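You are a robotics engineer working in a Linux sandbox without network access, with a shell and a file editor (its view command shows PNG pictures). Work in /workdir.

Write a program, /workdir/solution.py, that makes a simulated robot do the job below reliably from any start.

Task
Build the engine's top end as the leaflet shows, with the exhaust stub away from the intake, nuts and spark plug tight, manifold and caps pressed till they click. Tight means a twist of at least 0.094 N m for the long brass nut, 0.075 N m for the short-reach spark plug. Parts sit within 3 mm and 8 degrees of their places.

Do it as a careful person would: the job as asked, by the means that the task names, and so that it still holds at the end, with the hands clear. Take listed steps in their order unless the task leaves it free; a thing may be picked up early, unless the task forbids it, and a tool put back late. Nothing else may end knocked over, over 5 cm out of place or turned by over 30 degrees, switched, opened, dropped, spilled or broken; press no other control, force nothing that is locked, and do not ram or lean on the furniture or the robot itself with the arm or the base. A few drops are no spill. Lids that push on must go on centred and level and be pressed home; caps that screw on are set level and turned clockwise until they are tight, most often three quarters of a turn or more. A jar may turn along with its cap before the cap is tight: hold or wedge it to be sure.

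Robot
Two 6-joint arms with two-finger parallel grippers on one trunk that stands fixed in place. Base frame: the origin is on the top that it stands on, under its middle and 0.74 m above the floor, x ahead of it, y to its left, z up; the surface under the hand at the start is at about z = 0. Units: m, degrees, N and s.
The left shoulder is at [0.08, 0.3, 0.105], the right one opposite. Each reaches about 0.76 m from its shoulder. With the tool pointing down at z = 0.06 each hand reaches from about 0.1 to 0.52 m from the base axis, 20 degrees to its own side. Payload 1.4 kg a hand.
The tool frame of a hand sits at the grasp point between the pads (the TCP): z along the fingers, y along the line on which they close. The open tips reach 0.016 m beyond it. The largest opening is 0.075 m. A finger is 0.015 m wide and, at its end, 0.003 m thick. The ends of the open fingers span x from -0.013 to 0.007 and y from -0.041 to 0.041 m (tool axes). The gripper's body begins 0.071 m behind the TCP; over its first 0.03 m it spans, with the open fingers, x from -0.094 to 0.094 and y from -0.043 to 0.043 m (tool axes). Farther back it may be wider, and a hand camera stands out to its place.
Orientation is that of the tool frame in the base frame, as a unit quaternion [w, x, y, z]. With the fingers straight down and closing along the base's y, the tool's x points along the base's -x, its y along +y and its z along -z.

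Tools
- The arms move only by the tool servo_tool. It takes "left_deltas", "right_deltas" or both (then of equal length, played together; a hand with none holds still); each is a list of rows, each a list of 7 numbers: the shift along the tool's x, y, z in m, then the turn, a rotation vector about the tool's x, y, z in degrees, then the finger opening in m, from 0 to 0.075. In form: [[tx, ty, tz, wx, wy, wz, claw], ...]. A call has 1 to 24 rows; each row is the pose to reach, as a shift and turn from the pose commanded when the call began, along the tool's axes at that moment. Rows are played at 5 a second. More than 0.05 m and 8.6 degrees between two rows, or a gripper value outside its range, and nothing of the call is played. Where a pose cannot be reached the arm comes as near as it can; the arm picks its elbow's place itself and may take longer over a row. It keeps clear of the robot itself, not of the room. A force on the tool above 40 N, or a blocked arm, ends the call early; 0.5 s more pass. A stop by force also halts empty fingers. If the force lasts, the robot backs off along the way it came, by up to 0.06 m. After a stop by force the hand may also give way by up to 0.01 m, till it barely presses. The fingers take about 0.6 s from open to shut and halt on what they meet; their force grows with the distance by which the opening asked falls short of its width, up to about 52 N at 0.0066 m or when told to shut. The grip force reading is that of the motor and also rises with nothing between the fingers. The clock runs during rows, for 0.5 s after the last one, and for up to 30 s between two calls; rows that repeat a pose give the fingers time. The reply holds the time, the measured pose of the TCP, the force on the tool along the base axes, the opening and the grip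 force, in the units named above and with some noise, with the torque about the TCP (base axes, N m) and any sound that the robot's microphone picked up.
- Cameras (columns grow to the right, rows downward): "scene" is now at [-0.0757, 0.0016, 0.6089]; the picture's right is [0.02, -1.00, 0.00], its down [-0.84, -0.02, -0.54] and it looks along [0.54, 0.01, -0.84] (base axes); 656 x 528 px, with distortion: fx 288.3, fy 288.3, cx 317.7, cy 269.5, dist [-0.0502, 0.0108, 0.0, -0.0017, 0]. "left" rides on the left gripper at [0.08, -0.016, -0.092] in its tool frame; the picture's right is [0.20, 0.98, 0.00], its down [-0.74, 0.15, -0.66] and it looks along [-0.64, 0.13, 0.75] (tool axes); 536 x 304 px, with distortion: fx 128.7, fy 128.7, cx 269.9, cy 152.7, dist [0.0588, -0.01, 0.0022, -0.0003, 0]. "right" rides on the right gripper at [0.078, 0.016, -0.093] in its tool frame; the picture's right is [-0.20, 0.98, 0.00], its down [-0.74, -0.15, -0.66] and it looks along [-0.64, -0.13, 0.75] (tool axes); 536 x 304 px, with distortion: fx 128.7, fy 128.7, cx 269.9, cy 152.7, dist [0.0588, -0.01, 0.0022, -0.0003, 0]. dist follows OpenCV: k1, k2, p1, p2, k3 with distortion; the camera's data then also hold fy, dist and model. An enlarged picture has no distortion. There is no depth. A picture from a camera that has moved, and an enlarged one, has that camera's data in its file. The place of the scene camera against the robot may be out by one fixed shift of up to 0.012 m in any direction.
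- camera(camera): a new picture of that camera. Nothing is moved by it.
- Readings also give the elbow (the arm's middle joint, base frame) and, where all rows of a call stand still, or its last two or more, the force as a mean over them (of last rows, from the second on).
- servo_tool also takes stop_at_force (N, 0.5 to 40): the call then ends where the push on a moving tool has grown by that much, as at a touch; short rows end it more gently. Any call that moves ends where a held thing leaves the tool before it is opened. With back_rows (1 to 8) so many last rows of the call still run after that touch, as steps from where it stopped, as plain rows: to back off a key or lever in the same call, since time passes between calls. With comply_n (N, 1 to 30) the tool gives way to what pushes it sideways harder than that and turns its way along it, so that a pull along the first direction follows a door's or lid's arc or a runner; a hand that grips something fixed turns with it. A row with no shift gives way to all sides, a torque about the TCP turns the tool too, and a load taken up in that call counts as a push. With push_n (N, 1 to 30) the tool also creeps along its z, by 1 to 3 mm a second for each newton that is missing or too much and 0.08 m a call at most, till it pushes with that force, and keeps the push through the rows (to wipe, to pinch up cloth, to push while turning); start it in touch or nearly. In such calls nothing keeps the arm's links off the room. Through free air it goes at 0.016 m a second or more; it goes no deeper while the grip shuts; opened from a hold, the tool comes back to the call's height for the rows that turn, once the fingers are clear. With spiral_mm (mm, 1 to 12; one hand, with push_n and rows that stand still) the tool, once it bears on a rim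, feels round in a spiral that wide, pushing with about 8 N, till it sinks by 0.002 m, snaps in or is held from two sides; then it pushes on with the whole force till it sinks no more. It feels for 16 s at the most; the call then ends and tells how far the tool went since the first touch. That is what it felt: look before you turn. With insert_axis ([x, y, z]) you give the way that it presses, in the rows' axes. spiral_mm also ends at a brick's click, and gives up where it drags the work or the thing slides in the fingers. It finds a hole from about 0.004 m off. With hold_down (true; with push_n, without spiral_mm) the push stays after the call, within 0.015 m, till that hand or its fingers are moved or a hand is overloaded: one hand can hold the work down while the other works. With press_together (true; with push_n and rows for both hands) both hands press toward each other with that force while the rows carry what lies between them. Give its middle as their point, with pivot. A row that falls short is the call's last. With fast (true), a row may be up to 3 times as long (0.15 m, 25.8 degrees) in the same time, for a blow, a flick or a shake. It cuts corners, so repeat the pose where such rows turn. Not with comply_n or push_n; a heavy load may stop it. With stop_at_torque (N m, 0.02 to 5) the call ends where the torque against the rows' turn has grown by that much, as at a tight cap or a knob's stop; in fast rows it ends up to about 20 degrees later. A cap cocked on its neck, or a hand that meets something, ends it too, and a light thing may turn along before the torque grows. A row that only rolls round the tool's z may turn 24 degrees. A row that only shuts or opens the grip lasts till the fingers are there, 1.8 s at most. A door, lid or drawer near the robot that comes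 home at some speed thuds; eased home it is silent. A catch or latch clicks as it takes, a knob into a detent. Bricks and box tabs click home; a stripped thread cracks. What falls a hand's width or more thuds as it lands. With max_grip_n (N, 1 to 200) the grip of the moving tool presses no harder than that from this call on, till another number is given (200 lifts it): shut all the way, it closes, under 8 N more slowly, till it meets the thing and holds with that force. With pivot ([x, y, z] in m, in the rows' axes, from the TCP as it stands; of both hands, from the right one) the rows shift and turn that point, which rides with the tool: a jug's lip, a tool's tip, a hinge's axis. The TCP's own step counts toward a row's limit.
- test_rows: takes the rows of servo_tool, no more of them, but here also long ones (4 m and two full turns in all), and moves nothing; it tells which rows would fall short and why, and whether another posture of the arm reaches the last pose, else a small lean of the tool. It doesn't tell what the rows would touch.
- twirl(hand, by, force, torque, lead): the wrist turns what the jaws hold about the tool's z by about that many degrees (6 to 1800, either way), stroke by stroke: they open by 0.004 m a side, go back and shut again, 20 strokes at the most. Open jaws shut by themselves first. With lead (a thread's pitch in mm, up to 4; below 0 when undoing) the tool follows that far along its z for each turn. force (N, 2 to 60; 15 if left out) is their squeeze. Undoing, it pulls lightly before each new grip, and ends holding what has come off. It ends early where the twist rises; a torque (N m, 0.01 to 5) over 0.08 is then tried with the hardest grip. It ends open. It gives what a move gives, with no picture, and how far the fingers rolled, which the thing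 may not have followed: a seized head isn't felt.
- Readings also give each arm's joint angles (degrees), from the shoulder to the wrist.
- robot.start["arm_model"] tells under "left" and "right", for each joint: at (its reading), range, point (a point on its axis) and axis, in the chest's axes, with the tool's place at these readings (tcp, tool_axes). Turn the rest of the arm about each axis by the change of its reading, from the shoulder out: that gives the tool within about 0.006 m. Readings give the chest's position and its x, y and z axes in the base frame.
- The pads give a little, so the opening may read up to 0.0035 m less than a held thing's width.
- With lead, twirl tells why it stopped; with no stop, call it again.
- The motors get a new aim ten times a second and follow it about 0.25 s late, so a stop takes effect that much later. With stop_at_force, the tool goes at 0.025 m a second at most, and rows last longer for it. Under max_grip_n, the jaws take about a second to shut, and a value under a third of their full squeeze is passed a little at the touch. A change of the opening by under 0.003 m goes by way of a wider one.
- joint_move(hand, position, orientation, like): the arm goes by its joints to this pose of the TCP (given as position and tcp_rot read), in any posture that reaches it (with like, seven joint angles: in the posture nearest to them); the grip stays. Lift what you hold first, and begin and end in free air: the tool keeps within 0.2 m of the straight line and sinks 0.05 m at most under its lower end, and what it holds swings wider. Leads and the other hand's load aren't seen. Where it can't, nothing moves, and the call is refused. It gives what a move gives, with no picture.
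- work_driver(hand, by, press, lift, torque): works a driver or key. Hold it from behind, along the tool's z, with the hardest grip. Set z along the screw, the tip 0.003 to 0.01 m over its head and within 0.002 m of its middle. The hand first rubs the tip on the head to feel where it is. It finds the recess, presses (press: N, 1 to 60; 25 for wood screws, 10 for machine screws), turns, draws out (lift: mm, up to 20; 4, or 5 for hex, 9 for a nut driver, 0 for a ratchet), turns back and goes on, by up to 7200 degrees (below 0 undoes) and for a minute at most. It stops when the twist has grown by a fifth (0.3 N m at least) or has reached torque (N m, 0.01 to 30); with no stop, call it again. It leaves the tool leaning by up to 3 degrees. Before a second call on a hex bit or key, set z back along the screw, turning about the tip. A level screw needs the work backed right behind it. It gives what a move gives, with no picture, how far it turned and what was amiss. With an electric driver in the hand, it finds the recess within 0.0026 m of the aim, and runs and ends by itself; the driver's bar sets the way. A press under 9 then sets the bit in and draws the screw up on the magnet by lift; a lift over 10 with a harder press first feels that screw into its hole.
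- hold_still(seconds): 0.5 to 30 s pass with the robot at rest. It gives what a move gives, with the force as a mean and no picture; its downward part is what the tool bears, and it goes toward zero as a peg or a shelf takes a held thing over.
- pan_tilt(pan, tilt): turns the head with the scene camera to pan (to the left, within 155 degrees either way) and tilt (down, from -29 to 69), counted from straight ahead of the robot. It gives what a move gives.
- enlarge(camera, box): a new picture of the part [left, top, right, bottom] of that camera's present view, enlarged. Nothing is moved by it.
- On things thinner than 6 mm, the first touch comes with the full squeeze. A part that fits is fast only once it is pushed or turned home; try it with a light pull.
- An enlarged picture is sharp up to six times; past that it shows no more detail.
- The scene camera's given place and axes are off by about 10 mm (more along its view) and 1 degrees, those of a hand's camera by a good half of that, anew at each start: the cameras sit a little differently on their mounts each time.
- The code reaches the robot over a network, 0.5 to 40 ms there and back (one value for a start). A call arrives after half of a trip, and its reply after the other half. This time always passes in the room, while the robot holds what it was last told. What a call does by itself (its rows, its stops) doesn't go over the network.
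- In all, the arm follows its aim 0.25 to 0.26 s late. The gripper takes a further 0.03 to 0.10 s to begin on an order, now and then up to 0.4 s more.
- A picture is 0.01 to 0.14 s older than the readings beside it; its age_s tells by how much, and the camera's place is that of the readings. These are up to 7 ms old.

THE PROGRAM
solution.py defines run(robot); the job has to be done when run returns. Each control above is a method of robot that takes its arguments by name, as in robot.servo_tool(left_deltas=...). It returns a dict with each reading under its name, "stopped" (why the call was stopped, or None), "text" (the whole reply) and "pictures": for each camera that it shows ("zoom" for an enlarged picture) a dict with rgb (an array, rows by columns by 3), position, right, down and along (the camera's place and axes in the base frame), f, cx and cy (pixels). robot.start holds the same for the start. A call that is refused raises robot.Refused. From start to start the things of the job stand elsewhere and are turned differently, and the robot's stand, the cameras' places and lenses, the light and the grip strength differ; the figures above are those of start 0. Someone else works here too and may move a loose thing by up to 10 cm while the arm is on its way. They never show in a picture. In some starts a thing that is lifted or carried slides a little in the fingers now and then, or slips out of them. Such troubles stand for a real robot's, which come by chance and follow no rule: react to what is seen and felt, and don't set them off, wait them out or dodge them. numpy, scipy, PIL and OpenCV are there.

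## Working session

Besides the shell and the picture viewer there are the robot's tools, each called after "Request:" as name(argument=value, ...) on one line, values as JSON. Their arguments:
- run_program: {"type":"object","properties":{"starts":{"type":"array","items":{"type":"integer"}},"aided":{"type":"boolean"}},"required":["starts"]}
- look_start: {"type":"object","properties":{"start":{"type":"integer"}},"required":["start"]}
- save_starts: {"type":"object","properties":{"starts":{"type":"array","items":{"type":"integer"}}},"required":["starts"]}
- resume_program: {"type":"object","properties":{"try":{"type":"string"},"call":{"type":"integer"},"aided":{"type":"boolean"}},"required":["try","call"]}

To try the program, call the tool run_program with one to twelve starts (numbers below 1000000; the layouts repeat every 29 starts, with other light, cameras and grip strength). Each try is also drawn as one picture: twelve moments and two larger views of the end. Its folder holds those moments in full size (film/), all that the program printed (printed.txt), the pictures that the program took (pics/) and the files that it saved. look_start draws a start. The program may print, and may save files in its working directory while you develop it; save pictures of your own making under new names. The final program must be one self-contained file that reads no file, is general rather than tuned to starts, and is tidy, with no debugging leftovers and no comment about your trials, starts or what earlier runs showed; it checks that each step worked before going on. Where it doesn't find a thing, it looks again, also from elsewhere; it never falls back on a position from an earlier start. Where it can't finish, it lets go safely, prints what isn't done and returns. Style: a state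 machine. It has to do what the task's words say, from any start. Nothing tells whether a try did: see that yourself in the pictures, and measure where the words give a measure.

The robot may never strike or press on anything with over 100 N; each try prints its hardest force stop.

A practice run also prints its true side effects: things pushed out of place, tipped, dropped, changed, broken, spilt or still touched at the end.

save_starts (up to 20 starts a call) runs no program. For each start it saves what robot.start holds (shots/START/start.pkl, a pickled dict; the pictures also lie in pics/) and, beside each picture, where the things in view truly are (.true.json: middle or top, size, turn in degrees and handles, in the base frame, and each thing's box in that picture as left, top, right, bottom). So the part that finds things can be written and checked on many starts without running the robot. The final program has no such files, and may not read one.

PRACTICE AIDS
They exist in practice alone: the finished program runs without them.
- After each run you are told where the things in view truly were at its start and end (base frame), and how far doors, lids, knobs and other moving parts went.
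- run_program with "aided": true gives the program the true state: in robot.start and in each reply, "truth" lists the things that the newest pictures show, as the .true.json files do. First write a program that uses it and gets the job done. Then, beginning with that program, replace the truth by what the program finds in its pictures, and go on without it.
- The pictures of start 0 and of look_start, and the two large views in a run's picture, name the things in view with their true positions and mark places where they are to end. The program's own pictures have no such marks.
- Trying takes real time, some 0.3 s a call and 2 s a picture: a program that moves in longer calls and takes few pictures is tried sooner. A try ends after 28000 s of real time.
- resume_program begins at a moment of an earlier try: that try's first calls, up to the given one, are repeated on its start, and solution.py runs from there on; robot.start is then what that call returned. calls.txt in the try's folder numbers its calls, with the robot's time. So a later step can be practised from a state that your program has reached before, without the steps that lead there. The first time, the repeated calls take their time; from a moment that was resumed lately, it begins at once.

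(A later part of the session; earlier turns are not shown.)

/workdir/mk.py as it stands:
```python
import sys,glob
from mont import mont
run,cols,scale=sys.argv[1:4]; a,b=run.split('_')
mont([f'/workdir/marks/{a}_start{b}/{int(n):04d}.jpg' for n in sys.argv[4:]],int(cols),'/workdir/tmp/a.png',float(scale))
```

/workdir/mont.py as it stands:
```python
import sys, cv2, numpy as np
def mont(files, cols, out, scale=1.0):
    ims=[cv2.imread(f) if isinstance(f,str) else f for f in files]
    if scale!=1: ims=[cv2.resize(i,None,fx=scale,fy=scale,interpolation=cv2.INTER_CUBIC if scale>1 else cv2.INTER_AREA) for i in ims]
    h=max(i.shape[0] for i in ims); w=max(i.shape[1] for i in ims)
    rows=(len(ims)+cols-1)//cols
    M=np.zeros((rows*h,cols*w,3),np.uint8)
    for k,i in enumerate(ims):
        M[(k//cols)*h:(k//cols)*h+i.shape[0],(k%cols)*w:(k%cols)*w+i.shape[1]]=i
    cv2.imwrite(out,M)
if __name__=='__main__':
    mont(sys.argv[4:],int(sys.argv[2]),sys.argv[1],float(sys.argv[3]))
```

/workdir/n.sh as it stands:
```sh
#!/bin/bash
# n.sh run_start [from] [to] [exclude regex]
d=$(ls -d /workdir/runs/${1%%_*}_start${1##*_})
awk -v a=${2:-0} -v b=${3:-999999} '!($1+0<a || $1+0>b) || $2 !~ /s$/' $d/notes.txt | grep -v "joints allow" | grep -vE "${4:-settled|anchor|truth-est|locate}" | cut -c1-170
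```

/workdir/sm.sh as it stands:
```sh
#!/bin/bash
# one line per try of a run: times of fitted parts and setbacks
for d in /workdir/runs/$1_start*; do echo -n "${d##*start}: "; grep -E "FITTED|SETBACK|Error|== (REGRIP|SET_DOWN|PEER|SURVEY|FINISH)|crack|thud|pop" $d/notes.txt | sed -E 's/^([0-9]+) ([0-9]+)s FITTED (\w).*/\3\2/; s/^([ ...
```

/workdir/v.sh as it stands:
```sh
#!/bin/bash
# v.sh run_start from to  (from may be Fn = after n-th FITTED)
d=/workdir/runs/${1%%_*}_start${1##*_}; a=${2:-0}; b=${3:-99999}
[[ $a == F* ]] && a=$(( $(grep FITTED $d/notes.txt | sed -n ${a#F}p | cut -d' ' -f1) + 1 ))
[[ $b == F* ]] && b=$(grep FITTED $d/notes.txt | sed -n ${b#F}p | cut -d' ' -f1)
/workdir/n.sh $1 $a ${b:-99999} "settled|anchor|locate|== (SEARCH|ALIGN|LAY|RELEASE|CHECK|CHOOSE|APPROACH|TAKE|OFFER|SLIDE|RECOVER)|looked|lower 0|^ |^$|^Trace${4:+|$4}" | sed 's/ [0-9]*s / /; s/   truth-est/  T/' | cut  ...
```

Request:
run_program(starts=[0,1,2,9,3,4,10,16], aided=true)

```text
start 0: the program ran to its end; ended at 908 s after 519 calls; force stops 0; side effects: none; picture: runs/015_start0/film.png
truly, at the start (base frame, m): hollow dowel middle [0.487, -0.166, 0.01], turned 64.0 degrees; hollow dowel middle [0.28, -0.385, 0.019], turned -111.0 degrees; green base gasket middle [0.269, 0.19, 0.018], turned -86.0 degrees; finned cylinder middle [0.425, 0.123, 0.028], turned 174.0 degrees; copper head gasket middle [0.258, 0.29, 0.018], turned -90.0 degrees; cylinder head middle [0.393, 0.413, 0.012], turned -84.0 degrees; thick head washer middle [0.333, 0.321, 0.014], turned -89.0 degrees; thick head washer middle [0.344, 0.258, 0.019], turned -90.0 degrees; thick head washer middle [0.345, 0.211, 0.019], turned -90.0 degrees; thick head washer middle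 [0.329, 0.158, 0.011], turned -91.0 degrees; reed valve middle [0.305, -0.263, 0.027], turned 134.0 degrees; long brass nut middle [0.428, -0.113, 0.009], turned -100.0 degrees; long brass nut middle [0.352, -0.438, 0.009], turned -122.0 degrees; long brass nut middle [0.521, -0.385, 0.009], turned -32.0 degrees; long brass nut middle [0.357, -0.056, 0.017], turned 15.0 degrees; short-reach spark plug middle [0.446, -0.077, 0.034], turned 176.0 degrees
truly, at the end (base frame, m): green base gasket middle [0.31, 0.004, 0.085], turned -90.0 degrees; finned cylinder middle [0.31, 0.013, 0.113], turned -90.0 degrees; copper head gasket middle [0.31, 0.005, 0.142], turned -90.0 degrees; cylinder head middle [0.31, 0.005, 0.154], turned 90.0 degrees; thick head washer middle [0.333, 0.321, 0.014], turned -89.0 degrees; thick head washer middle [0.29, 0.031, 0.168], turned -31.0 degrees; thick head washer middle [0.33, -0.021, 0.168], turned -60.0 degrees; thick head washer middle [0.33, 0.031, 0.168], turned -97.0 degrees; reed valve middle [0.305, -0.263, 0.027], turned 134.0 degrees; long brass nut middle [0.428, -0.113, 0.009], turned -100.0 degrees; long brass nut middle [0.352, -0.438, 0.009], turned -122.0 degrees; long brass nut middle [0.521, -0.385, 0.009], turned -32.0 degrees; short-reach spark plug middle [0.446, -0.077, 0.034], turned 176.0 degrees; orange suppressor cap middle [0.246, -0.224, 0.031], turned -111.0 degrees; intake manifold middle [0.422, -0.205, 0.017], turned -92.0 degrees; red dust cap middle [0.176, -0.345, 0.006], turned 82.0 degrees
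Not done (the part is nowhere to be seen): washer, nut, spark plug, suppressor cap, reed valve, manifold, red cap

start 1: the program ran to its end; ended at 635 s after 340 calls; force stops 0; side effects: none; picture: runs/015_start1/film.png
truly, at the start (base frame, m): hollow dowel middle [0.097, -0.169, 0.01], turned -7.0 degrees; hollow dowel middle [0.155, -0.052, 0.01], turned 164.0 degrees; green base gasket middle [0.207, 0.28, 0.018], turned -90.0 degrees; finned cylinder middle [0.374, -0.008, 0.028], turned 57.0 degrees; copper head gasket middle [0.236, 0.379, 0.017], turned -98.0 degrees; cylinder head middle [0.388, 0.195, 0.012], turned 138.0 degrees; thick head washer middle [0.295, 0.407, 0.019], turned -90.0 degrees; thick head washer middle [0.295, 0.359, 0.019], turned -90.0 degrees; thick head washer middle [0.295, 0.311, 0.019], turned -90.0 degrees; thick head washer middle [0.264, 0.302, 0.011], turned -85.0 degrees; reed valve middle [0.4, -0.125, 0.018], turned -4.0 degrees; long brass nut middle [0.285, -0.358, 0.009], turned -129.0 degrees; long brass nut middle [0.074, -0.029, 0.009], turned -171.0 degrees; long brass nut middle [0.211, -0.177, 0.018], turned -31.0 degrees; long brass nut middle [0.28, -0.138, 0.018], turned 103.0 degrees; short-reach spark plug middle [0.223, -0.121, 0.043], turned 155.0 degrees
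truly, at the end (base frame, m): green base gasket middle [0.259, 0.105, 0.085], turned -90.0 degrees; finned cylinder middle [0.261, 0.112, 0.113], turned -90.0 degrees; copper head gasket middle [0.236, 0.379, 0.017], turned -98.0 degrees; cylinder head middle [0.388, 0.195, 0.012], turned 138.0 degrees; thick head washer middle [0.295, 0.407, 0.019], turned -90.0 degrees; thick head washer middle [0.295, 0.359, 0.019], turned -90.0 degrees; thick head washer middle [0.295, 0.311, 0.019], turned -90.0 degrees; thick head washer middle [0.264, 0.302, 0.011], turned -85.0 degrees; reed valve middle [0.4, -0.125, 0.018], turned -4.0 degrees; long brass nut middle [0.285, -0.358, 0.009], turned -129.0 degrees; long brass nut middle [0.074, -0.029, 0.009], turned -171.0 degrees; long brass nut middle [0.211, -0.177, 0.018], turned -31.0 degrees; long brass nut middle [0.28, -0.138, 0.018], turned 103.0 degrees; short-reach spark plug middle [0.223, -0.121, 0.043], turned 155.0 degrees; orange suppressor cap middle [0.246, -0.239, 0.031], turned -118.0 degrees; intake manifold middle [0.347, -0.37, 0.017], turned 2.0 degrees
Not done (the part is nowhere to be seen): head gasket, head, washer, nut, spark plug, suppressor cap, reed valve, manifold, red cap

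start 2: the program ran to its end; ended at 1086 s after 735 calls; force stops 0; side effects: te dust is still touched; picture: runs/015_start2/film.png
truly, at the start (base frame, m): hollow dowel middle [0.363, 0.007, 0.01], turned 9.0 degrees; hollow dowel middle [0.408, 0.037, 0.01], turned -56.0 degrees; green base gasket middle [0.219, 0.285, 0.018], turned -96.0 degrees; finned cylinder middle [0.406, 0.289, 0.028], turned 43.0 degrees; copper head gasket middle [0.235, 0.387, 0.018], turned -94.0 degrees; cylinder head middle [0.397, 0.118, 0.012], turned 7.0 degrees; thick head washer middle [0.295, 0.407, 0.019], turned -90.0 degrees; thick head washer middle [0.295, 0.359, 0.019], turned -90.0 degrees; thick head washer middle [0.295, 0.311, 0.019], turned -90.0 degrees; thick head washer middle [0.283, 0.264, 0.014], turned -88.0 degrees; reed valve middle [0.098, 0.099, 0.018], turned 89.0 degrees; long brass nut middle [0.23, -0.194, 0.018], turned -145.0 degrees; long brass nut middle [0.118, -0.197, 0.009], turned -84.0 degrees; long brass nut middle [0.31, -0.146, 0.018], turned 55.0 degrees; long brass nut middle [0.185, -0.036, 0.009], turned 138.0 degrees; short-reach spark plug middle [0.206, -0.103, 0.043], turned 54.0 degrees
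truly, at the end (base frame, m): hollow dowel middle [0.28, 0.079, 0.089], turned -7.0 degrees; hollow dowel middle [0.24, 0.131, 0.089], turned 172.0 degrees; finned cylinder middle [0.26, 0.113, 0.113], turned -90.0 degrees; copper head gasket middle [0.26, 0.105, 0.142], turned 90.0 degrees; cylinder head middle [0.261, 0.105, 0.154], turned -90.0 degrees; thick head washer middle [0.28, 0.079, 0.168], turned 151.0 degrees; thick head washer middle [0.295, 0.359, 0.019], turned -90.0 degrees; thick head washer middle [0.295, 0.311, 0.019], turned -90.0 degrees; thick head washer middle [0.283, 0.264, 0.014], turned -88.0 degrees; reed valve middle [0.26, 0.023, 0.078], turned 88.0 degrees; long brass nut middle [0.23, -0.194, 0.018], turned -145.0 degrees; long brass nut middle [0.118, -0.197, 0.009], turned -84.0 degrees; long brass nut middle [0.31, -0.146, 0.018], turned 55.0 degrees; long brass nut middle [0.28, 0.079, 0.178], turned 148.0 degrees; orange suppressor cap middle [0.261, 0.105, 0.206], turned 160.0 degrees; intake manifold middle [0.261, 0.021, 0.112], turned -75.0 degrees
 os.path.exists('/workdir/STOP'): raise TimeoutError('dev limit')
                                                                              ^^^^^^^^^^^^^^^^^^^^^^^^^^^^^^^
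TimeoutError: dev limit

start 9: the program ran to its end; ended at 974 s after 357 calls; force stops 0; side effects: none; picture: runs/015_start9/film.png
truly, at the start (base frame, m): hollow dowel middle [0.357, -0.296, 0.019], turned 29.0 degrees; hollow dowel middle [0.4, 0.063, 0.01], turned -35.0 degrees; green base gasket middle [0.261, 0.232, 0.018], turned -88.0 degrees; finned cylinder middle [0.442, 0.199, 0.028], turned 68.0 degrees; copper head gasket middle [0.281, 0.329, 0.018], turned -95.0 degrees; cylinder head middle [0.509, 0.342, 0.012], turned -12.0 degrees; thick head washer middle [0.345, 0.354, 0.019], turned -91.0 degrees; thick head washer middle [0.345, 0.309, 0.019], turned -90.0 degrees; thick head washer middle [0.345, 0.267, 0.019], turned -92.0 degrees; thick head washer middle [0.333, 0.235, 0.014], turned -88.0 degrees; reed valve middle [0.364, -0.224, 0.027], turned -161.0 degrees; long brass nut middle [0.114, -0.238, 0.009], turned -138.0 degrees; long brass nut middle [0.496, -0.235, 0.009], turned 6.0 degrees; long brass nut middle [0.49, -0.346, 0.009], turned -37.0 degrees; long brass nut middle [0.123, -0.057, 0.009], turned -11.0 degrees; short-reach spark plug middle [0.054, -0.207, 0.048], turned 14.0 degrees
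truly, at the end (base frame, m): hollow dowel middle [0.357, -0.296, 0.019], turned 29.0 degrees; hollow dowel middle [0.33, 0.029, 0.089], turned -48.0 degrees; green base gasket middle [0.261, 0.232, 0.018], turned -88.0 degrees; finned cylinder middle [0.442, 0.199, 0.028], turned 68.0 degrees; copper head gasket middle [0.281, 0.329, 0.018], turned -95.0 degrees; cylinder head middle [0.509, 0.342, 0.012], turned -12.0 degrees; thick head washer middle [0.345, 0.354, 0.019], turned -91.0 degrees; thick head washer middle [0.345, 0.309, 0.019], turned -90.0 degrees; thick head washer middle [0.345, 0.267, 0.019], turned -92.0 degrees; thick head washer middle [0.333, 0.235, 0.014], turned -88.0 degrees; reed valve middle [0.364, -0.224, 0.027], turned -161.0 degrees; long brass nut middle [0.114, -0.238, 0.009], turned -138.0 degrees; long brass nut middle [0.496, -0.235, 0.009], turned 6.0 degrees; long brass nut middle [0.49, -0.346, 0.009], turned -37.0 degrees; long brass nut middle [0.123, -0.057, 0.009], turned -11.0 degrees; short-reach spark plug middle [0.059, -0.211, 0.048], turned 6.0 degrees
 os.path.exists('/workdir/STOP'): raise TimeoutError('dev limit')
                                                                              ^^^^^^^^^^^^^^^^^^^^^^^^^^^^^^^
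TimeoutError: dev limit

start 3: the program ran to its end; ended at 392 s after 160 calls; force stops 0; side effects: none; picture: runs/015_start3/film.png
truly, at the start (base frame, m): hollow dowel middle [0.42, -0.215, 0.01], turned -136.0 degrees; hollow dowel middle [0.335, -0.146, 0.019], turned 105.0 degrees; green base gasket middle [0.257, 0.28, 0.018], turned -90.0 degrees; finned cylinder middle [0.437, 0.494, 0.028], turned 109.0 degrees; copper head gasket middle [0.258, 0.39, 0.018], turned -90.0 degrees; cylinder head middle [0.421, 0.178, 0.012], turned 53.0 degrees; thick head washer middle [0.346, 0.407, 0.019], turned -91.0 degrees; thick head washer middle [0.315, 0.36, 0.011], turned -91.0 degrees; thick head washer middle [0.316, 0.327, 0.011], turned -89.0 degrees; thick head washer middle [0.33, 0.289, 0.011], turned -88.0 degrees; reed valve middle [0.23, -0.053, 0.011], turned -179.0 degrees; long brass nut middle [0.464, -0.26, 0.009], turned -158.0 degrees; long brass nut middle [0.091, -0.158, 0.009], turned 13.0 degrees; long brass nut middle [0.184, 0.187, 0.009], turned -110.0 degrees; short-reach spark plug middle [0.412, -0.081, 0.034], turned -69.0 degrees; orange suppressor cap middle [0.087, -0.079, 0.022], turned 60.0 degrees
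truly, at the end (base frame, m): hollow dowel middle [0.42, -0.215, 0.01], turned -136.0 degrees; hollow dowel middle [0.335, -0.146, 0.019], turned 105.0 degrees; green base gasket middle [0.257, 0.28, 0.018], turned -90.0 degrees; finned cylinder middle [0.437, 0.494, 0.028], turned 109.0 degrees; copper head gasket middle [0.258, 0.39, 0.018], turned -90.0 degrees; cylinder head middle [0.421, 0.178, 0.012], turned 53.0 degrees; thick head washer middle [0.346, 0.407, 0.019], turned -91.0 degrees; thick head washer middle [0.315, 0.36, 0.011], turned -91.0 degrees; thick head washer middle [0.316, 0.327, 0.011], turned -89.0 degrees; thick head washer middle [0.33, 0.289, 0.011], turned -88.0 degrees; reed valve middle [0.31, 0.023, 0.078], turned 93.0 degrees; long brass nut middle [0.464, -0.26, 0.009], turned -158.0 degrees; long brass nut middle [0.091, -0.158, 0.009], turned 13.0 degrees; long brass nut middle [0.184, 0.187, 0.009], turned -110.0 degrees; short-reach spark plug middle [0.412, -0.081, 0.034], turned -69.0 degrees; orange suppressor cap middle [0.087, -0.079, 0.022], turned 60.0 degrees
Not done (the arm didn't get where it was sent): manifold, red cap, dowel, dowel, base gasket, cylinder, head gasket, head, washer, washer, washer, washer, nut

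start 4: the program ran to its end; ended at 982 s after 494 calls; force stops 0; side effects: none; picture: runs/015_start4/film.png
truly, at the start (base frame, m): hollow dowel middle [0.359, 0.063, 0.01], turned -73.0 degrees; green base gasket middle [0.207, 0.18, 0.018], turned -90.0 degrees; finned cylinder middle [-0.018, 0.126, 0.028], turned -169.0 degrees; copper head gasket middle [0.231, 0.287, 0.018], turned -94.0 degrees; cylinder head middle [0.368, 0.365, 0.012], turned 53.0 degrees; thick head washer middle [0.295, 0.307, 0.019], turned -90.0 degrees; thick head washer middle [0.295, 0.259, 0.019], turned -90.0 degrees; thick head washer middle [0.295, 0.211, 0.019], turned -90.0 degrees; thick head washer middle [0.281, 0.165, 0.011], turned -88.0 degrees; reed valve middle [0.034, -0.131, 0.011], turned -34.0 degrees; long brass nut middle [0.209, -0.169, 0.007], turned -175.0 degrees; long brass nut middle [0.386, -0.012, 0.009], turned 28.0 degrees; long brass nut middle [0.309, -0.151, 0.009], turned -49.0 degrees; long brass nut middle [0.194, -0.226, 0.018], turned -35.0 degrees; short-reach spark plug middle [0.13, 0.098, 0.034], turned 106.0 degrees; orange suppressor cap middle [0.386, -0.066, 0.022], turned 124.0 degrees
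truly, at the end (base frame, m): hollow dowel middle [0.28, -0.021, 0.089], turned 67.0 degrees; hollow dowel middle [0.148, -0.35, 0.004], turned 94.0 degrees; green base gasket middle [0.207, 0.18, 0.018], turned -90.0 degrees; finned cylinder middle [-0.018, 0.126, 0.028], turned -169.0 degrees; copper head gasket middle [0.231, 0.287, 0.018], turned -94.0 degrees; cylinder head middle [0.368, 0.365, 0.012], turned 53.0 degrees; thick head washer middle [0.295, 0.307, 0.019], turned -90.0 degrees; thick head washer middle [0.295, 0.259, 0.019], turned -90.0 degrees; thick head washer middle [0.295, 0.211, 0.019], turned -90.0 degrees; thick head washer middle [0.281, 0.165, 0.011], turned -88.0 degrees; long brass nut middle [0.209, -0.169, 0.007], turned -175.0 degrees; long brass nut middle [0.386, -0.012, 0.009], turned 28.0 degrees; long brass nut middle [0.309, -0.151, 0.009], turned -49.0 degrees; long brass nut middle [0.194, -0.226, 0.018], turned -35.0 degrees; short-reach spark plug middle [0.13, 0.098, 0.034], turned 106.0 degrees; orange suppressor cap middle [0.386, -0.066, 0.022], turned 124.0 degrees
Not done (the part is nowhere to be seen): dowel, base gasket, cylinder, head gasket, head, washer, nut

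start 10: the program ran to its end; ended at 840 s after 298 calls; force stops 0; side effects: none; picture: runs/015_start10/film.png
truly, at the start (base frame, m): hollow dowel middle [0.42, -0.023, 0.01], turned -15.0 degrees; hollow dowel middle [0.497, -0.005, 0.01], turned 11.0 degrees; green base gasket middle [0.258, 0.23, 0.018], turned -90.0 degrees; finned cylinder middle [0.443, 0.29, 0.028], turned 145.0 degrees; copper head gasket middle [0.269, 0.328, 0.018], turned -90.0 degrees; cylinder head middle [0.429, 0.44, 0.012], turned -155.0 degrees; thick head washer middle [0.328, 0.359, 0.011], turned -90.0 degrees; thick head washer middle [0.333, 0.318, 0.011], turned -87.0 degrees; thick head washer middle [0.345, 0.261, 0.019], turned -90.0 degrees; thick head washer middle [0.329, 0.222, 0.011], turned -92.0 degrees; reed valve middle [0.266, -0.078, 0.018], turned -99.0 degrees; long brass nut middle [0.467, 0.073, 0.009], turned -97.0 degrees; long brass nut middle [0.4, -0.063, 0.009], turned 161.0 degrees; long brass nut middle [0.175, -0.158, 0.009], turned -175.0 degrees; long brass nut middle [0.153, 0.049, 0.009], turned 16.0 degrees; short-reach spark plug middle [0.063, -0.206, 0.048], turned 89.0 degrees
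truly, at the end (base frame, m): hollow dowel middle [0.42, -0.023, 0.01], turned -15.0 degrees; hollow dowel middle [0.497, -0.005, 0.01], turned 11.0 degrees; green base gasket middle [0.258, 0.23, 0.018], turned -90.0 degrees; finned cylinder middle [0.443, 0.29, 0.028], turned 145.0 degrees; copper head gasket middle [0.269, 0.328, 0.018], turned -90.0 degrees; cylinder head middle [0.429, 0.44, 0.012], turned -155.0 degrees; thick head washer middle [0.328, 0.359, 0.011], turned -90.0 degrees; thick head washer middle [0.333, 0.318, 0.011], turned -87.0 degrees; thick head washer middle [0.345, 0.261, 0.019], turned -90.0 degrees; thick head washer middle [0.329, 0.222, 0.011], turned -92.0 degrees; reed valve middle [0.207, 0.154, 0.011], turned -32.0 degrees; long brass nut middle [0.467, 0.073, 0.009], turned -97.0 degrees; long brass nut middle [0.4, -0.063, 0.009], turned 161.0 degrees; long brass nut middle [0.175, -0.158, 0.009], turned -175.0 degrees; long brass nut middle [0.153, 0.049, 0.009], turned 16.0 degrees; short-reach spark plug middle [0.068, -0.204, 0.048], turned 82.0 degrees
Not done (the part is nowhere to be seen): reed valve, manifold, red cap, dowel, dowel, base gasket, cylinder, head gasket, head, spark plug, suppressor cap

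start 16: the program ran to its end; ended at 1307 s after 610 calls; force stops 0; side effects: none; picture: runs/015_start16/film.png
truly, at the start (base frame, m): hollow dowel middle [0.125, -0.436, 0.01], turned 116.0 degrees; hollow dowel middle [0.475, -0.11, 0.01], turned 11.0 degrees; green base gasket middle [0.266, 0.141, 0.018], turned -88.0 degrees; finned cylinder middle [0.457, -0.015, 0.028], turned 109.0 degrees; copper head gasket middle [0.258, 0.24, 0.018], turned -90.0 degrees; cylinder head middle [0.435, 0.124, 0.012], turned -149.0 degrees; thick head washer middle [0.345, 0.257, 0.019], turned -90.0 degrees; thick head washer middle [0.332, 0.195, 0.011], turned -94.0 degrees; thick head washer middle [0.345, 0.161, 0.019], turned -90.0 degrees; thick head washer middle [0.345, 0.113, 0.019], turned -90.0 degrees; reed valve middle [0.113, -0.175, 0.018], turned -137.0 degrees; long brass nut middle [0.38, -0.177, 0.007], turned -151.0 degrees; long brass nut middle [0.187, -0.055, 0.009], turned -160.0 degrees; long brass nut middle [0.19, -0.111, 0.009], turned 20.0 degrees; long brass nut middle [0.264, -0.271, 0.018], turned -133.0 degrees; short-reach spark plug middle [0.303, 0.058, 0.012], turned 119.0 degrees
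truly, at the end (base frame, m): finned cylinder middle [0.31, -0.037, 0.113], turned -90.0 degrees; copper head gasket middle [0.309, -0.045, 0.142], turned -90.0 degrees; cylinder head middle [0.311, -0.045, 0.154], turned 90.0 degrees; thick head washer middle [0.345, 0.257, 0.019], turned -90.0 degrees; thick head washer middle [0.332, 0.195, 0.011], turned -94.0 degrees; thick head washer middle [0.345, 0.161, 0.019], turned -90.0 degrees; thick head washer middle [0.345, 0.113, 0.019], turned -90.0 degrees; reed valve middle [0.113, -0.175, 0.018], turned -137.0 degrees; long brass nut middle [0.38, -0.177, 0.007], turned -151.0 degrees; long brass nut middle [0.187, -0.055, 0.009], turned -160.0 degrees; long brass nut middle [0.19, -0.111, 0.009], turned 20.0 degrees; long brass nut middle [0.264, -0.271, 0.018], turned -133.0 degrees; orange suppressor cap middle [0.338, -0.354, 0.031], turned -147.0 degrees; intake manifold middle [0.272, -0.47, 0.017], turned -47.0 degrees; red dust cap middle [0.418, -0.439, 0.006], turned 48.0 degrees
 os.path.exists('/workdir/STOP'): raise TimeoutError('dev limit')
                                                                              ^^^^^^^^^^^^^^^^^^^^^^^^^^^^^^^
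TimeoutError: dev limit
```

```bash
cd /workdir; ./sm.sh 015
```

```text
0: d228 d269 b308 c358 h396 h440 w467 w504 [348 a finger landed on something] [355 a finger landed on something] [364 fingers missed the part] w581 <394 PEER> [497 a finger landed on something] <501 PEER> <518 FINISH> wall 1511 cpu 279
1: d178 d218 b253 <173 SET_DOWN> c309 <208 PEER> <211 PEER> <227 PEER> <244 PEER> <337 PEER> <339 FINISH> wall 1059 cpu 194
10: <92 SET_DOWN> [104 fingers missed the part] [112 fingers missed the part] [120 fingers missed the part] [129 fingers missed the part] [134 part isn't where it was seen] <134 SURVEY> [190 part isn't where it was seen] <190 SURVEY> [246 part isn't where it was seen] <248 SURVEY> <297 FINISH> wall 1712 cpu 428
16: d259 [126 part isn't where it was seen] <126 SURVEY> d475 <264 REGRIP> <275 REGRIP> <285 REGRIP> <295 REGRIP> <305 REGRIP> <315 REGRIP> <325 REGRIP> b636 <343 SET_DOWN> c1166 h1203 h1244 <583 PEER>     if time.time() - DEV.wall > DEV.limit or os.path.exists('/workdir/ TimeoutError: dev limit wall 2021 cpu 368
2: d226 d273 b307 c372 h401 <276 SET_DOWN> h447 w478 n607 s708 s743 r765 m796 {529 pop} <637 SET_DOWN>     if time.time() - DEV.wall > DEV.limit or os.path.exists('/workdir/ TimeoutError: dev limit wall 2039 cpu 129
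3: r355 [132 arm didn't get where it was sent] [134 arm didn't get where it was sent] [136 arm didn't get where it was sent] [138 arm didn't get where it was sent] [140 arm didn't get where it was sent] [142 arm didn't get where it was sent] [144 arm didn't get where it was sent] [146 arm didn't get where it was sent] [148 arm didn't get where it was sent] [150 arm didn't get where it was sent] [152 arm didn't get where it was sent] [154 arm didn't get where it was sent] [156 arm didn't get where it was sent] [158 arm didn't get where it was sent] <158 FINISH> wall 785 cpu 202
4: [80 stopped in row 16 (left hand): the] [82 part isn't where it was seen] <82 SURVEY> [83 arm didn't get where it was sent] <83 SURVEY> r435 m462 r487 d581 <304 PEER> [327 part isn't where it was seen] <327 SURVEY> <409 PEER> <491 FINISH> wall 1575 cpu 316
9: [92 part isn't where it was seen] <92 SURVEY> [158 part isn't where it was seen] <158 SURVEY> d698 <256 PEER>     if time.time() - DEV.wall > DEV.limit or os.path.exists('/workdir/ TimeoutError: dev limit wall 2007 cpu 471
```

```bash
cd /workdir && ./v.sh 015_2 F7 F9 "placing|plan|closed|==" | awk '/swung/{n++; if(n%6!=1) next} {print}' | cut -c1-125
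```

```text
332 refind nut 0.76 [0.45 -0.38 -0.06] z -0.08 tilt 0.19 unrest 0.08
332   T [-0.94 0.72 0.16] z [0.00 18.0] tilt 0 yaw 138.00
345 inspect 0.62 [0.55 0.73 0.58] [0.24 0.06 -0.32 0.37 -0.08 0.15]
345   T [-0.18 0.11 0.21] z [183.0 201.0] tilt 1 yaw 165.00
349 peck [-0.36 0.05 5.89 -0.02 0.38 0.13] sunk 3.11
351 pull 6.18 [-0.57 0.92 6.56 0.60 0.91 -54.1] 12.60
353 swung 6.00 [-2.69 -1.19 -0.53] [-0.79 -0.94 -0.48]
359 swung 4.10 [0.02 -0.00 -0.11] [-0.10 -0.26 -0.40]
365 swung 2.20 [1.09 0.03 -0.28] [0.47 -0.51 0.19]
371 swung 0.30 [-0.07 0.63 1.40] [-0.62 -0.70 -0.41]
375 tighten 12.60 lag 0.91 Mz 0.17 [-2.32 -0.40 -1.23]
376 tighten 12.90 lag 1.47 Mz 0.21 [-1.75 0.13 -1.22]
377 tighten 13.70 lag 1.37 Mz 0.25 [-0.56 0.24 -1.08]
377 released [-0.56 0.24 -1.08 0.29 0.36 25.4]
382 check nut 0.64 [0.65 0.71 0.71] [0.36 -0.11 0.14 -0.42 -0.26 44.8] home 0.48
382   T [-0.76 0.51 -0.04] z [169.0 187.0] tilt 0 yaw 148.00
382 FITTED nut
385 refind spark plug 0.53 [-0.54 -0.82 -0.25] z 8.70 tilt 0.60 unrest 0.30
385   T [0.00 2.20 0.35] z [9.00 77.0] tilt 0 yaw 54.00
398 inspect 0.45 [0.47 0.35 0.47] [0.37 0.36 -1.17 -0.81 -1.17 -0.90]
398   T [-0.22 0.01 -0.77] z [172.0 240.0] tilt 1 yaw 105.00
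402 peck [-0.17 0.48 5.01 0.35 0.48 0.07] sunk 6.19
404 pull 4.99 [-0.34 1.14 5.52 0.34 0.75 -54.1] 20.20
409 swung 3.95 [-0.02 -1.13 -1.39] [0.36 -0.71 -1.88]
415 swung 1.45 [-0.11 0.62 -0.06] [0.02 0.51 -0.24]
421 tighten 21.00 lag 1.50 Mz 0.19 [-1.24 0.11 -0.30]
422 tighten 22.40 lag 2.00 Mz 0.21 [0.36 0.19 -0.26]
422 released [0.36 0.19 -0.26 0.10 -0.18 44.0]
427 check spark plug 0.52 [0.58 0.46 0.49] [0.22 0.33 0.87 -0.18 -0.25 -0.81] home 0.52
427   T [0.44 -0.03 -1.57] z [154.0 222.0] tilt 0 yaw 104.00
427 FITTED spark plug
TimeoutError: dev limit
```

```bash
cd /workdir && ./v.sh 015_2 F9 560 "placing|closed|==|refind" | cut -c1-125
```

```text
430 plan 1.57 left 315 -30 34 False [182.5 -77.0 20.9] None
432 plan 1.57 left 315 -30 34 False [183.5 -77.4 21.3] None
447 inspect 0.68 [0.68 0.73 0.66] [0.48 -0.37 -0.01 0.67 0.25 -0.30]
452 press 6 0 [-0.31 1.37 0.62 0.31 0.06 0.08]
453 !! {'heard': 'snap'}
453 press 10 0 [0.18 1.70 -0.81 0.61 -0.09 0.26]
454 released [-0.13 0.64 -0.22 0.05 -0.14 0.15]
459 check suppressor cap 0.70 [0.85 0.78 0.73] [0.53 0.30 0.42 -0.04 -0.26 -0.94] home 0.69
459 FITTED suppressor cap
459 plan 0.10 left 285 -5 35 False [-162.7 -5.61 17.4] None
461   T [-0.02 0.17 1.19] z [0.00 35.0] tilt 0 yaw 89.00
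461 plan 0.10 left 300 -5 35 False [-162.5 -5.90 16.9] None
472 inspect 0.51 [0.60 0.51 0.52] [0.91 -0.01 -0.86 -0.30 0.33 1.33]
472   T [-0.15 0.92 0.07] z [88.0 123.0] tilt 1 yaw 87.00
476 peck [0.52 0.57 15.8 0.22 0.06 -0.05] sunk 4.15
478 released [-0.52 0.50 -0.13 0.15 0.39 -0.08]
483 check reed valve 0.58 [0.70 0.54 0.62] [0.59 -0.43 0.68 -0.53 -1.06 0.49] home 0.58
483   T [-0.65 0.72 0.43] z [60.0 95.0] tilt 0 yaw 88.00
483 FITTED reed valve
483 plan 0.60 right 60 5 41.20 False [113.5 -188.9 17.1] None
486 plan 0.63 right 60 5 41.20 False [113.5 -189.1 17.5] None
499 inspect 0.66 [0.70 0.00 0.63] [0.08 -0.14 0.95 0.10 -0.20 0.01]
504 !! {'heard': 'snap'}
504 press 6 0 [1.30 -0.34 -0.71 -0.07 -0.20 0.02]
505 released [0.45 0.86 0.16 0.35 -0.02 0.01]
510 check manifold 0.68 [0.71 0.00 0.65] [-0.11 -0.10 0.66 0.01 -0.03 0.38] home 0.68
510 FITTED manifold
510 plan 0.33 right 345 5 49 False [-36.1 -479.3 5.85] None
512 plan 0.33 right 345 5 49 False [-36.1 -478.7 6.11] None
523 inspect 0.68 [0.69 0.00 0.69] [-0.05 -0.08 -0.52 0.35 0.10 0.04]
527 press 6 0 [1.22 -0.28 -0.50 -0.21 -0.40 -0.00]
528 !! {'heard': 'snap'}
528 press 10 0 [1.46 -0.53 -1.80 -0.26 -0.50 -0.01]
529 !! {'heard': 'pop'}
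533 inspect 0.72 [0.70 0.00 0.75] [0.19 0.13 -0.52 0.16 0.33 -0.03]
537 press 6 0 [0.08 -0.39 -0.22 -0.12 0.10 0.04]
538 press 10 0 [0.35 -0.15 -1.13 0.09 -0.20 -0.14]
539 press 14 0 [0.79 -0.65 -1.50 -0.17 -0.25 -0.16]
540 press 4 3 [0.72 0.09 -0.07 0.08 0.02 -0.21]
541 press 12 0 [1.19 -0.74 -1.37 -0.24 -0.07 -0.22]
542 press 15 1.50 [0.81 -0.36 -1.78 -0.29 -0.19 0.02]
543 press 20 0 [0.49 -0.94 -3.19 -0.42 -0.10 -0.01]
548 inspect 0.72 [0.70 0.00 0.75] [-0.02 -0.02 0.04 -0.00 -0.14 0.00]
551 press 6 0 [0.85 -0.82 -0.29 -0.27 -0.03 0.03]
552 press 10 0 [1.39 -0.66 -1.49 -0.02 -0.36 -0.09]
553 press 14 0 [1.42 -0.64 -2.31 -0.02 -0.37 -0.09]
554 press 4 3 [0.96 -0.35 -0.18 0.18 0.03 -0.08]
555 press 12 0 [0.78 -0.68 -1.63 -0.07 -0.08 -0.17]
556 press 15 1.50 [1.15 -0.61 -1.71 -0.15 -0.31 -0.09]
557 press 20 0 [1.25 -1.12 -2.30 -0.39 -0.09 -0.25]
TimeoutError: dev limit
```

```bash
cd /workdir && ./n.sh 015_2 523 530 "anchor|==|placing|inspect|^ |^T" | cut -c1-110; awk '$1>=525 && $1<=530' runs/015_start2/log.txt | cut -c1-140; ./n.sh 015_2 500 504 "anchor|==|placing|inspect|^ |^T" | cut -c1-110; echo; ./n.sh 015_4 0 9999 "xxx" | grep -A8 "== PRESS" | grep -v "==" | cut -c1-100; grep -l pop runs/0*/notes.txt runs/0*/printed.txt
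```

```text
525 812s settled 2 [0.45 0.48 -1.27] trim [0.41 0.41 -2.55]
526 812s lower 0 [0.75 0.69 1.55 0.08 -0.25 0.21]
527 814s press 6 0 [1.22 -0.28 -0.50 -0.21 -0.40 -0.00]
528 815s !! {'heard': 'snap'}
528 815s press 10 0 [1.46 -0.53 -1.80 -0.26 -0.50 -0.01]
529 816s !! {'heard': 'pop'}

525 812s servo_tool right 1 {} [264.4 18.7 130.4] F [-0.40 0.00 -0.60] M [0.00 0.03 0.00] w 33.30 55.70 wall 1409 cpu 120
526 812s servo_tool right 2 {} [265.0 20.2 119.2] F [-0.40 -0.50 1.50] M [-0.05 0.02 0.00] w 33.30 56.00 wall 1411 cpu 120
527 814s servo_tool right 4 {} [265.5 19.2 117.7] F [-2.20 -2.30 4.70] M [-0.04 -0.08 -0.05] w 33.30 55.60 wall 1413 cpu 120
528 815s servo_tool right 3 {} [266.1 18.7 116.4] F [-1.20 -1.20 10.6] M [-0.14 -0.06 -0.03] w 33.30 55.90 wall 1415 cpu 120
529 816s servo_tool right 4 {} [265.5 19.0 117.7] F [-4.40 -4.10 -1.00] M [-0.04 -0.06 -0.10] w 33.30 56.10 wall 1418 cpu 120
530 817s servo_tool right 3 {} [266.2 19.7 133.9] F [-4.40 -4.20 -2.70] M [0.07 -0.02 -0.02] w 33.30 56.00 wall 1420 cpu 120
501 789s settled 2 [-0.13 -0.26 -0.63] trim [1.07 -0.45 -2.33]
502 790s lower 0 [1.30 0.23 10.4 -0.13 -0.33 0.22]
503 791s lower 0 [0.75 0.18 1.49 0.03 -0.02 0.33]
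504 792s !! {'heard': 'snap'}
504 792s press 6 0 [1.30 -0.34 -0.71 -0.07 -0.20 0.02]


207 457s lower 0 [-0.55 0.78 9.91 -0.13 0.44 -0.30]
208 458s lower 0 [-0.39 0.79 5.84 -0.16 0.31 -0.24]
209 459s !! {'heard': 'snap'}
209 459s press 6 0 [-0.24 -0.10 0.58 -0.33 0.46 -0.15]
210 460s released [-0.40 -0.01 0.44 -0.26 0.46 -0.15]
213 462s anchor 0.68 566 [0.02 0.08 0.00 -0.00 0.00 -0.00] surprise 0.74
--
234 481s lower 0 [-1.18 -0.22 2.29 0.15 1.30 -0.31]
235 482s press 6 0 [-1.04 -0.43 1.90 0.15 1.18 -0.32]
236 483s press 10 0 [-0.96 -0.51 1.30 0.15 1.07 -0.33]
237 484s !! {'heard': 'snap'}
237 484s press 14 0 [-0.94 -0.50 0.42 0.16 1.06 -0.33]
238 485s released [-1.11 -0.10 1.48 0.40 0.99 -0.18]
runs/011_start29/notes.txt
runs/015_start2/notes.txt
```

```bash
cd /workdir && grep heard runs/015_start2/notes.txt | tr '\n' ' '; ./v.sh 015_2 630 680 "placing|press|==" | cut -c1-120; grep -B7 -A3 pop runs/011_start29/notes.txt | cut -c1-110; python3 mk.py 015_2 3 0.36 523 533 548
```

```text
453 739s !! {'heard': 'snap'} 504 792s !! {'heard': 'snap'} 528 815s !! {'heard': 'snap'} 529 816s !! {'heard': 'pop'} 643 plan 0.10 left 180 -5 49 False [-133.9 -89.4 29.4] None
646 refind red cap 0.60 [0.21 1.15 1.39] z 24.78 tilt 1.03 unrest 10.00
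646 plan 0.10 left 180 -5 49 False [-133.7 -88.3 30.8] None
650 closed 33.90 [-0.11 -0.76 -0.19 -0.24 -0.19 -0.19]
659 inspect 0.66 [0.61 0.56 0.72] [0.73 0.00 -0.35 -0.11 -0.40 0.09]
675 inspect 0.66 [0.62 0.54 0.72] [-0.17 0.07 0.20 0.01 -0.06 0.06]
TimeoutError: dev limit
116 136s press 4 [-0.51 -0.05 3.79 0.16 0.05 -0.13] [1.40 0.90 4.50]
117 137s !! ['heard: snap'] {'heard': 'snap'}
117 137s press 8 [-0.46 -0.11 1.95 0.06 0.15 -0.13] [3.80 4.00 11.7]
118 138s press 12 [-1.15 0.16 0.87 -0.01 -0.00 -0.02] [2.50 0.70 13.5]
119 139s press 16 [-1.38 0.23 0.24 0.09 -0.13 -0.02] [0.20 -1.60 15.1]
120 140s press 20 [-1.30 0.29 -0.16 0.10 -0.14 -0.02] [1.70 -0.30 19.9]
121 141s press 25 [-1.92 -0.20 -1.26 -0.28 0.33 -0.04] [1.60 0.60 24.3]
122 142s !! ['heard: pop'] {'heard': 'pop'}
122 142s press 30 [-2.30 -0.60 -4.52 -0.41 0.48 -0.11] [1.90 2.10 29.8]
123 144s == RELEASE red cap
124 146s released [-1.12 0.76 1.63 0.50 -0.21 -0.17]
```

View /workdir/tmp/a.png

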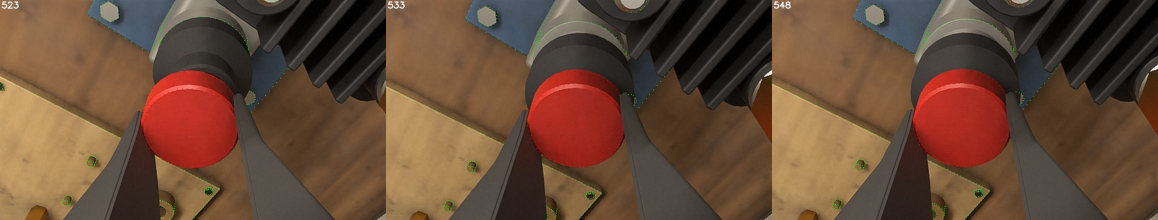

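```bash
cd /workdir && ./v.sh 015_3 30 136 "placing|press|==|found|stub" | cut -c1-120;  awk '$1>=130 && $1<=134' runs/015_start3/log.txt | cut -c1-170; grep "^13[1-3] .*!!" runs/015_start3/notes.txt | cut -c1-400; grep -c looked runs/015_start*/notes.txt | tr '\n' ' '
```

```text
102 plan 2.52 left 195 25 35 False [-79.8 -158.4 10.2] None
105 refind reed valve 0.82 [-0.72 -0.04 1.30] z 0.12 tilt 53.91 unrest 0.24
105   T [0.08 0.54 -0.38] z [-12.0 35.0] tilt 54 yaw -179.00
105 plan 2.38 left 195 25 35 False [-80.5 -158.5 11.5] None
109 closed 19.40 [-0.42 0.46 0.81 0.01 -0.14 0.09]
118 inspect 0.60 [0.00 0.45 0.70] [-1.61 -0.57 -0.69 72.1 0.98 -150.6]
118   T [-0.02 0.56 -0.45] z [87.0 123.0] tilt 2 yaw 84.00
120 peck [-0.24 0.43 17.3 -0.34 0.03 -0.15] sunk 2.70
121 stir [-1.49 0.24 12.5 0.19 0.26 -0.09] sunk 7.54
124 lower 2 [1.65 0.86 7.23 0.60 -1.40 -0.63]
125 lower 4 [1.32 0.39 7.38 0.33 -1.24 -0.21]
125 released [1.32 0.39 7.38 0.33 -1.24 -0.21]
130 check reed valve 0.62 [0.00 0.59 0.68] [0.29 0.10 0.70 0.19 -0.19 -0.30] home 0.62
130   T [-0.60 0.16 0.42] z [60.0 95.0] tilt 0 yaw 93.00
130 FITTED reed valve
130 plan 0.38 left 300 -10 41.20 False [129.4 -38.7 17.0] None
131 !! {'left hand out of reach, approached as far as the arm can': 'row 5 (row 5: the arm would meet the other arm; sho
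132 SETBACK the arm didn't get where it was sent
132 plan 0.38 left 300 -10 41.20 False [129.4 -38.7 17.0] None
133 !! {'left hand out of reach, approached as far as the arm can': 'row 1 (row 1: the arm would meet the other arm; sho
134 SETBACK the arm didn't get where it was sent
134 plan 0.38 left 300 -10 41.20 False [129.4 -38.7 17.0] None
135 !! {'left hand out of reach, approached as far as the arm can': 'row 1 (row 1: the arm would meet the other arm; sho
136 SETBACK the arm didn't get where it was sent
136 plan 0.38 left 300 -10 41.20 False [129.4 -38.7 17.0] None
131 358s servo_tool left 17 {} [350.1 29.8 129.1] F [2.80 -4.20 2.00] M [0.06 0.08 -0.10] w 41.30 0.00 wall 738 cpu 194
132 358s joint_move right 0 {'hand': 'left', 'position': [0.3501000000000001, 0.02979999999999994, 0.12909999999999994], 'orientation': [0.003000105007077079, 0.874030591
133 360s servo_tool left 13 {} [350.5 30.8 129.1] F [-5.00 7.80 -4.20] M [-0.08 0.03 -0.09] w 41.30 0.00 wall 740 cpu 195
134 360s joint_move right 0 {'hand': 'left', 'position': [0.3504999999999999, 0.030800000000000008, 0.12909999999999994], 'orientation': [0.001999139557142778, 0.87162484
131 358s !! {'left hand out of reach, approached as far as the arm can': 'row 5 (row 5: the arm would meet the other arm; short by 0.01 m and 7.0 degrees)'}
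133 360s !! {'left hand out of reach, approached as far as the arm can': 'row 1 (row 1: the arm would meet the other arm; short by 0.01 m and 7.0 degrees)'}
runs/015_start0/notes.txt:32 runs/015_start1/notes.txt:36 runs/015_start10/notes.txt:48 runs/015_start16/notes.txt:25 runs/015_start2/notes.txt:13 runs/015_start3/notes.txt:15 runs/015_start4/notes.txt:58 runs/015_start9/notes.txt:57 
```

```bash
cd /workdir && grep -E "^(79|80|81|82|83) " runs/015_start4/notes.txt | grep -v "anchor\|==\|found" | cut -c1-260; awk '$1>=76 && $1<=84' runs/015_start4/log.txt | cut -c1-130
```

```text
79 196s !! {'stopped': "stopped in row 16 (left hand): the arm was blocked (arm near the robot's body); the commanded pose is now the measured one", 'left hand out of reach, approached as far as the arm can': "row 15 (row 15: the arm would meet the robot's bod
80 197s SETBACK stopped in row 16 (left hand): the arm was blocked (arm near the robot's body); the commanded pose is now the measured one
80 197s plan 11.35 left 15 -85 46 False [-206.4 195.1 18.9] 54.00
81 212s !! {'left hand out of reach, approached as far as the arm can': "row 16 (row 16: the arm would meet the robot's body; short by 0.006 m and 1.0 degrees)"}
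82 212s refind reed valve 0.29 [16.3 6.32 1.31] z 3.44 tilt 110.27 unrest 1.32
82 212s    truth-est [-36.2 -337.0 -9.07] z [-12.0 35.0] tilt 54 yaw -34.00
82 212s SETBACK the part isn't where it was seen
83 214s !! {'left hand out of reach, approached as far as the arm can': "row 1 (row 1: the arm would meet the robot's body; short by 0.012 m and 3.0 degrees)"}
83 214s SETBACK the arm didn't get where it was sent
76 174s servo_tool right 9 {} [249.6 -296.1 123.4] F [2.30 -0.20 1.40] M [0.01 0.03 -0.01] w 0.00 39.30 wall 404 cpu 83
78 192s servo_tool right 13 {} [324.4 -300.0 323.9] F [-0.40 -2.00 0.60] M [0.04 0.03 0.01] w 0.00 39.10 wall 447 cpu 98
79 196s servo_tool left 18 {} [116.7 192.3 70.2] F [-0.20 -0.60 -1.00] M [-0.03 -0.02 0.04] w 46.00 0.00 wall 451 cpu 98
80 197s joint_move right 0 {'hand': 'left', 'position': [0.1167, 0.19230000000000008, 0.07020000000000004], 'orientation': [0.1619
81 212s servo_tool left 17 {} [68.3 206.7 82.6] F [-0.40 -1.60 2.10] M [0.14 0.01 -0.03] w 46.00 0.10 wall 485 cpu 110
83 214s servo_tool left 21 {} [67.1 207.8 94.3] F [-0.20 0.70 -1.90] M [-0.04 -0.06 0.01] w 46.00 0.10 wall 489 cpu 110
84 219s servo_tool left 20 {} [323.0 301.5 326.3] F [-1.10 0.60 -5.50] M [-0.08 0.01 0.04] w 46.00 0.00 wall 494 cpu 110
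```

```bash
cd /workdir && for s in 0 1 3 4 9 10 16; do echo -n "$s: "; awk '/== CHOOSE/{exit} {print}' runs/015_start$s/notes.txt | awk '/== SEARCH/{s=1} /found/{if(s || $0~/ 0\.[34]. \[| 0\.5[0-5] \[/) print} /looked/{print}' | sed -E 's/^[0-9]+ ([0-9]+)s looked [0-9]+ ([0-9]+)/L\2/; s/^[0-9]+ [0-9]+s found (\w+).* (0\.[0-9]+) \[(-?[0-9]+)\S* (-?[0-9]+)\S* .*\] \S+ ([0-9]+).*/\1\2(\3,\4,t\5)/' | awk '!seen[$0]++' | tr '\n' ' '; echo; done
```

```text
0: red0.47(-133,-350,t0) spark0.54(137,-81,t0) L337 L175 red0.77(-133,-349,t0) L118 nut0.51(46,-61,t0) L73 L45 L30 nut0.72(46,-61,t0) L15 L9 L4 L2 L0 
1: L308 L191 L145 L99 L72 L46 L30 spark0.58(-38,-225,t0) 
3: spark0.51(103,-186,t0) nut0.38(279,-202,t0) L337 L216 nut0.72(-189,-446,t0) L169 L122 cylinder0.39(165,74,t90) head0.54(111,73,t0) L89 cylinder0.90(124,396,t0) L64 L39 spark0.54(102,-185,t0) L26 L21 spark0.60(101,-186,t0) L17 L12 L9 L6 L4 L0 
4: L280 dowel0.47(-111,-352,t87) L118 reed0.38(-194,385,t55) L84 L51 L21 L9 reed0.45(-206,195,t112) L4 L2 L1 L0 dowel0.60(-112,-355,t90) 
9: spark0.49(-253,-266,t0) washer0.55(35,299,t0) dowel0.52(46,-351,t0) dowel0.43(-17,-113,t90) L341 L180 L138 dowel0.54(89,8,t0) L97 washer0.56(34,299,t0) L64 L45 L31 spark0.49(-245,-278,t0) L22 dowel0.61(-1,-91,t90) L14 L7 L1 dowel0.67(46,-351,t0) L0 
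10: spark0.50(-243,-266,t0) L327 washer0.56(35,206,t0) L165 L118 L76 L41 L23 L16 L9 L4 L2 L1 L0 
16: spark0.53(-7,104,t79) washer0.52(35,302,t0) dowel0.42(203,93,t89) L333 L167 dowel0.54(-184,-387,t0) L108 L67 L38 L23 L16 dowel0.54(-45,-390,t85) L10 washer0.81(34,302,t0) L4 L1 L0 
```

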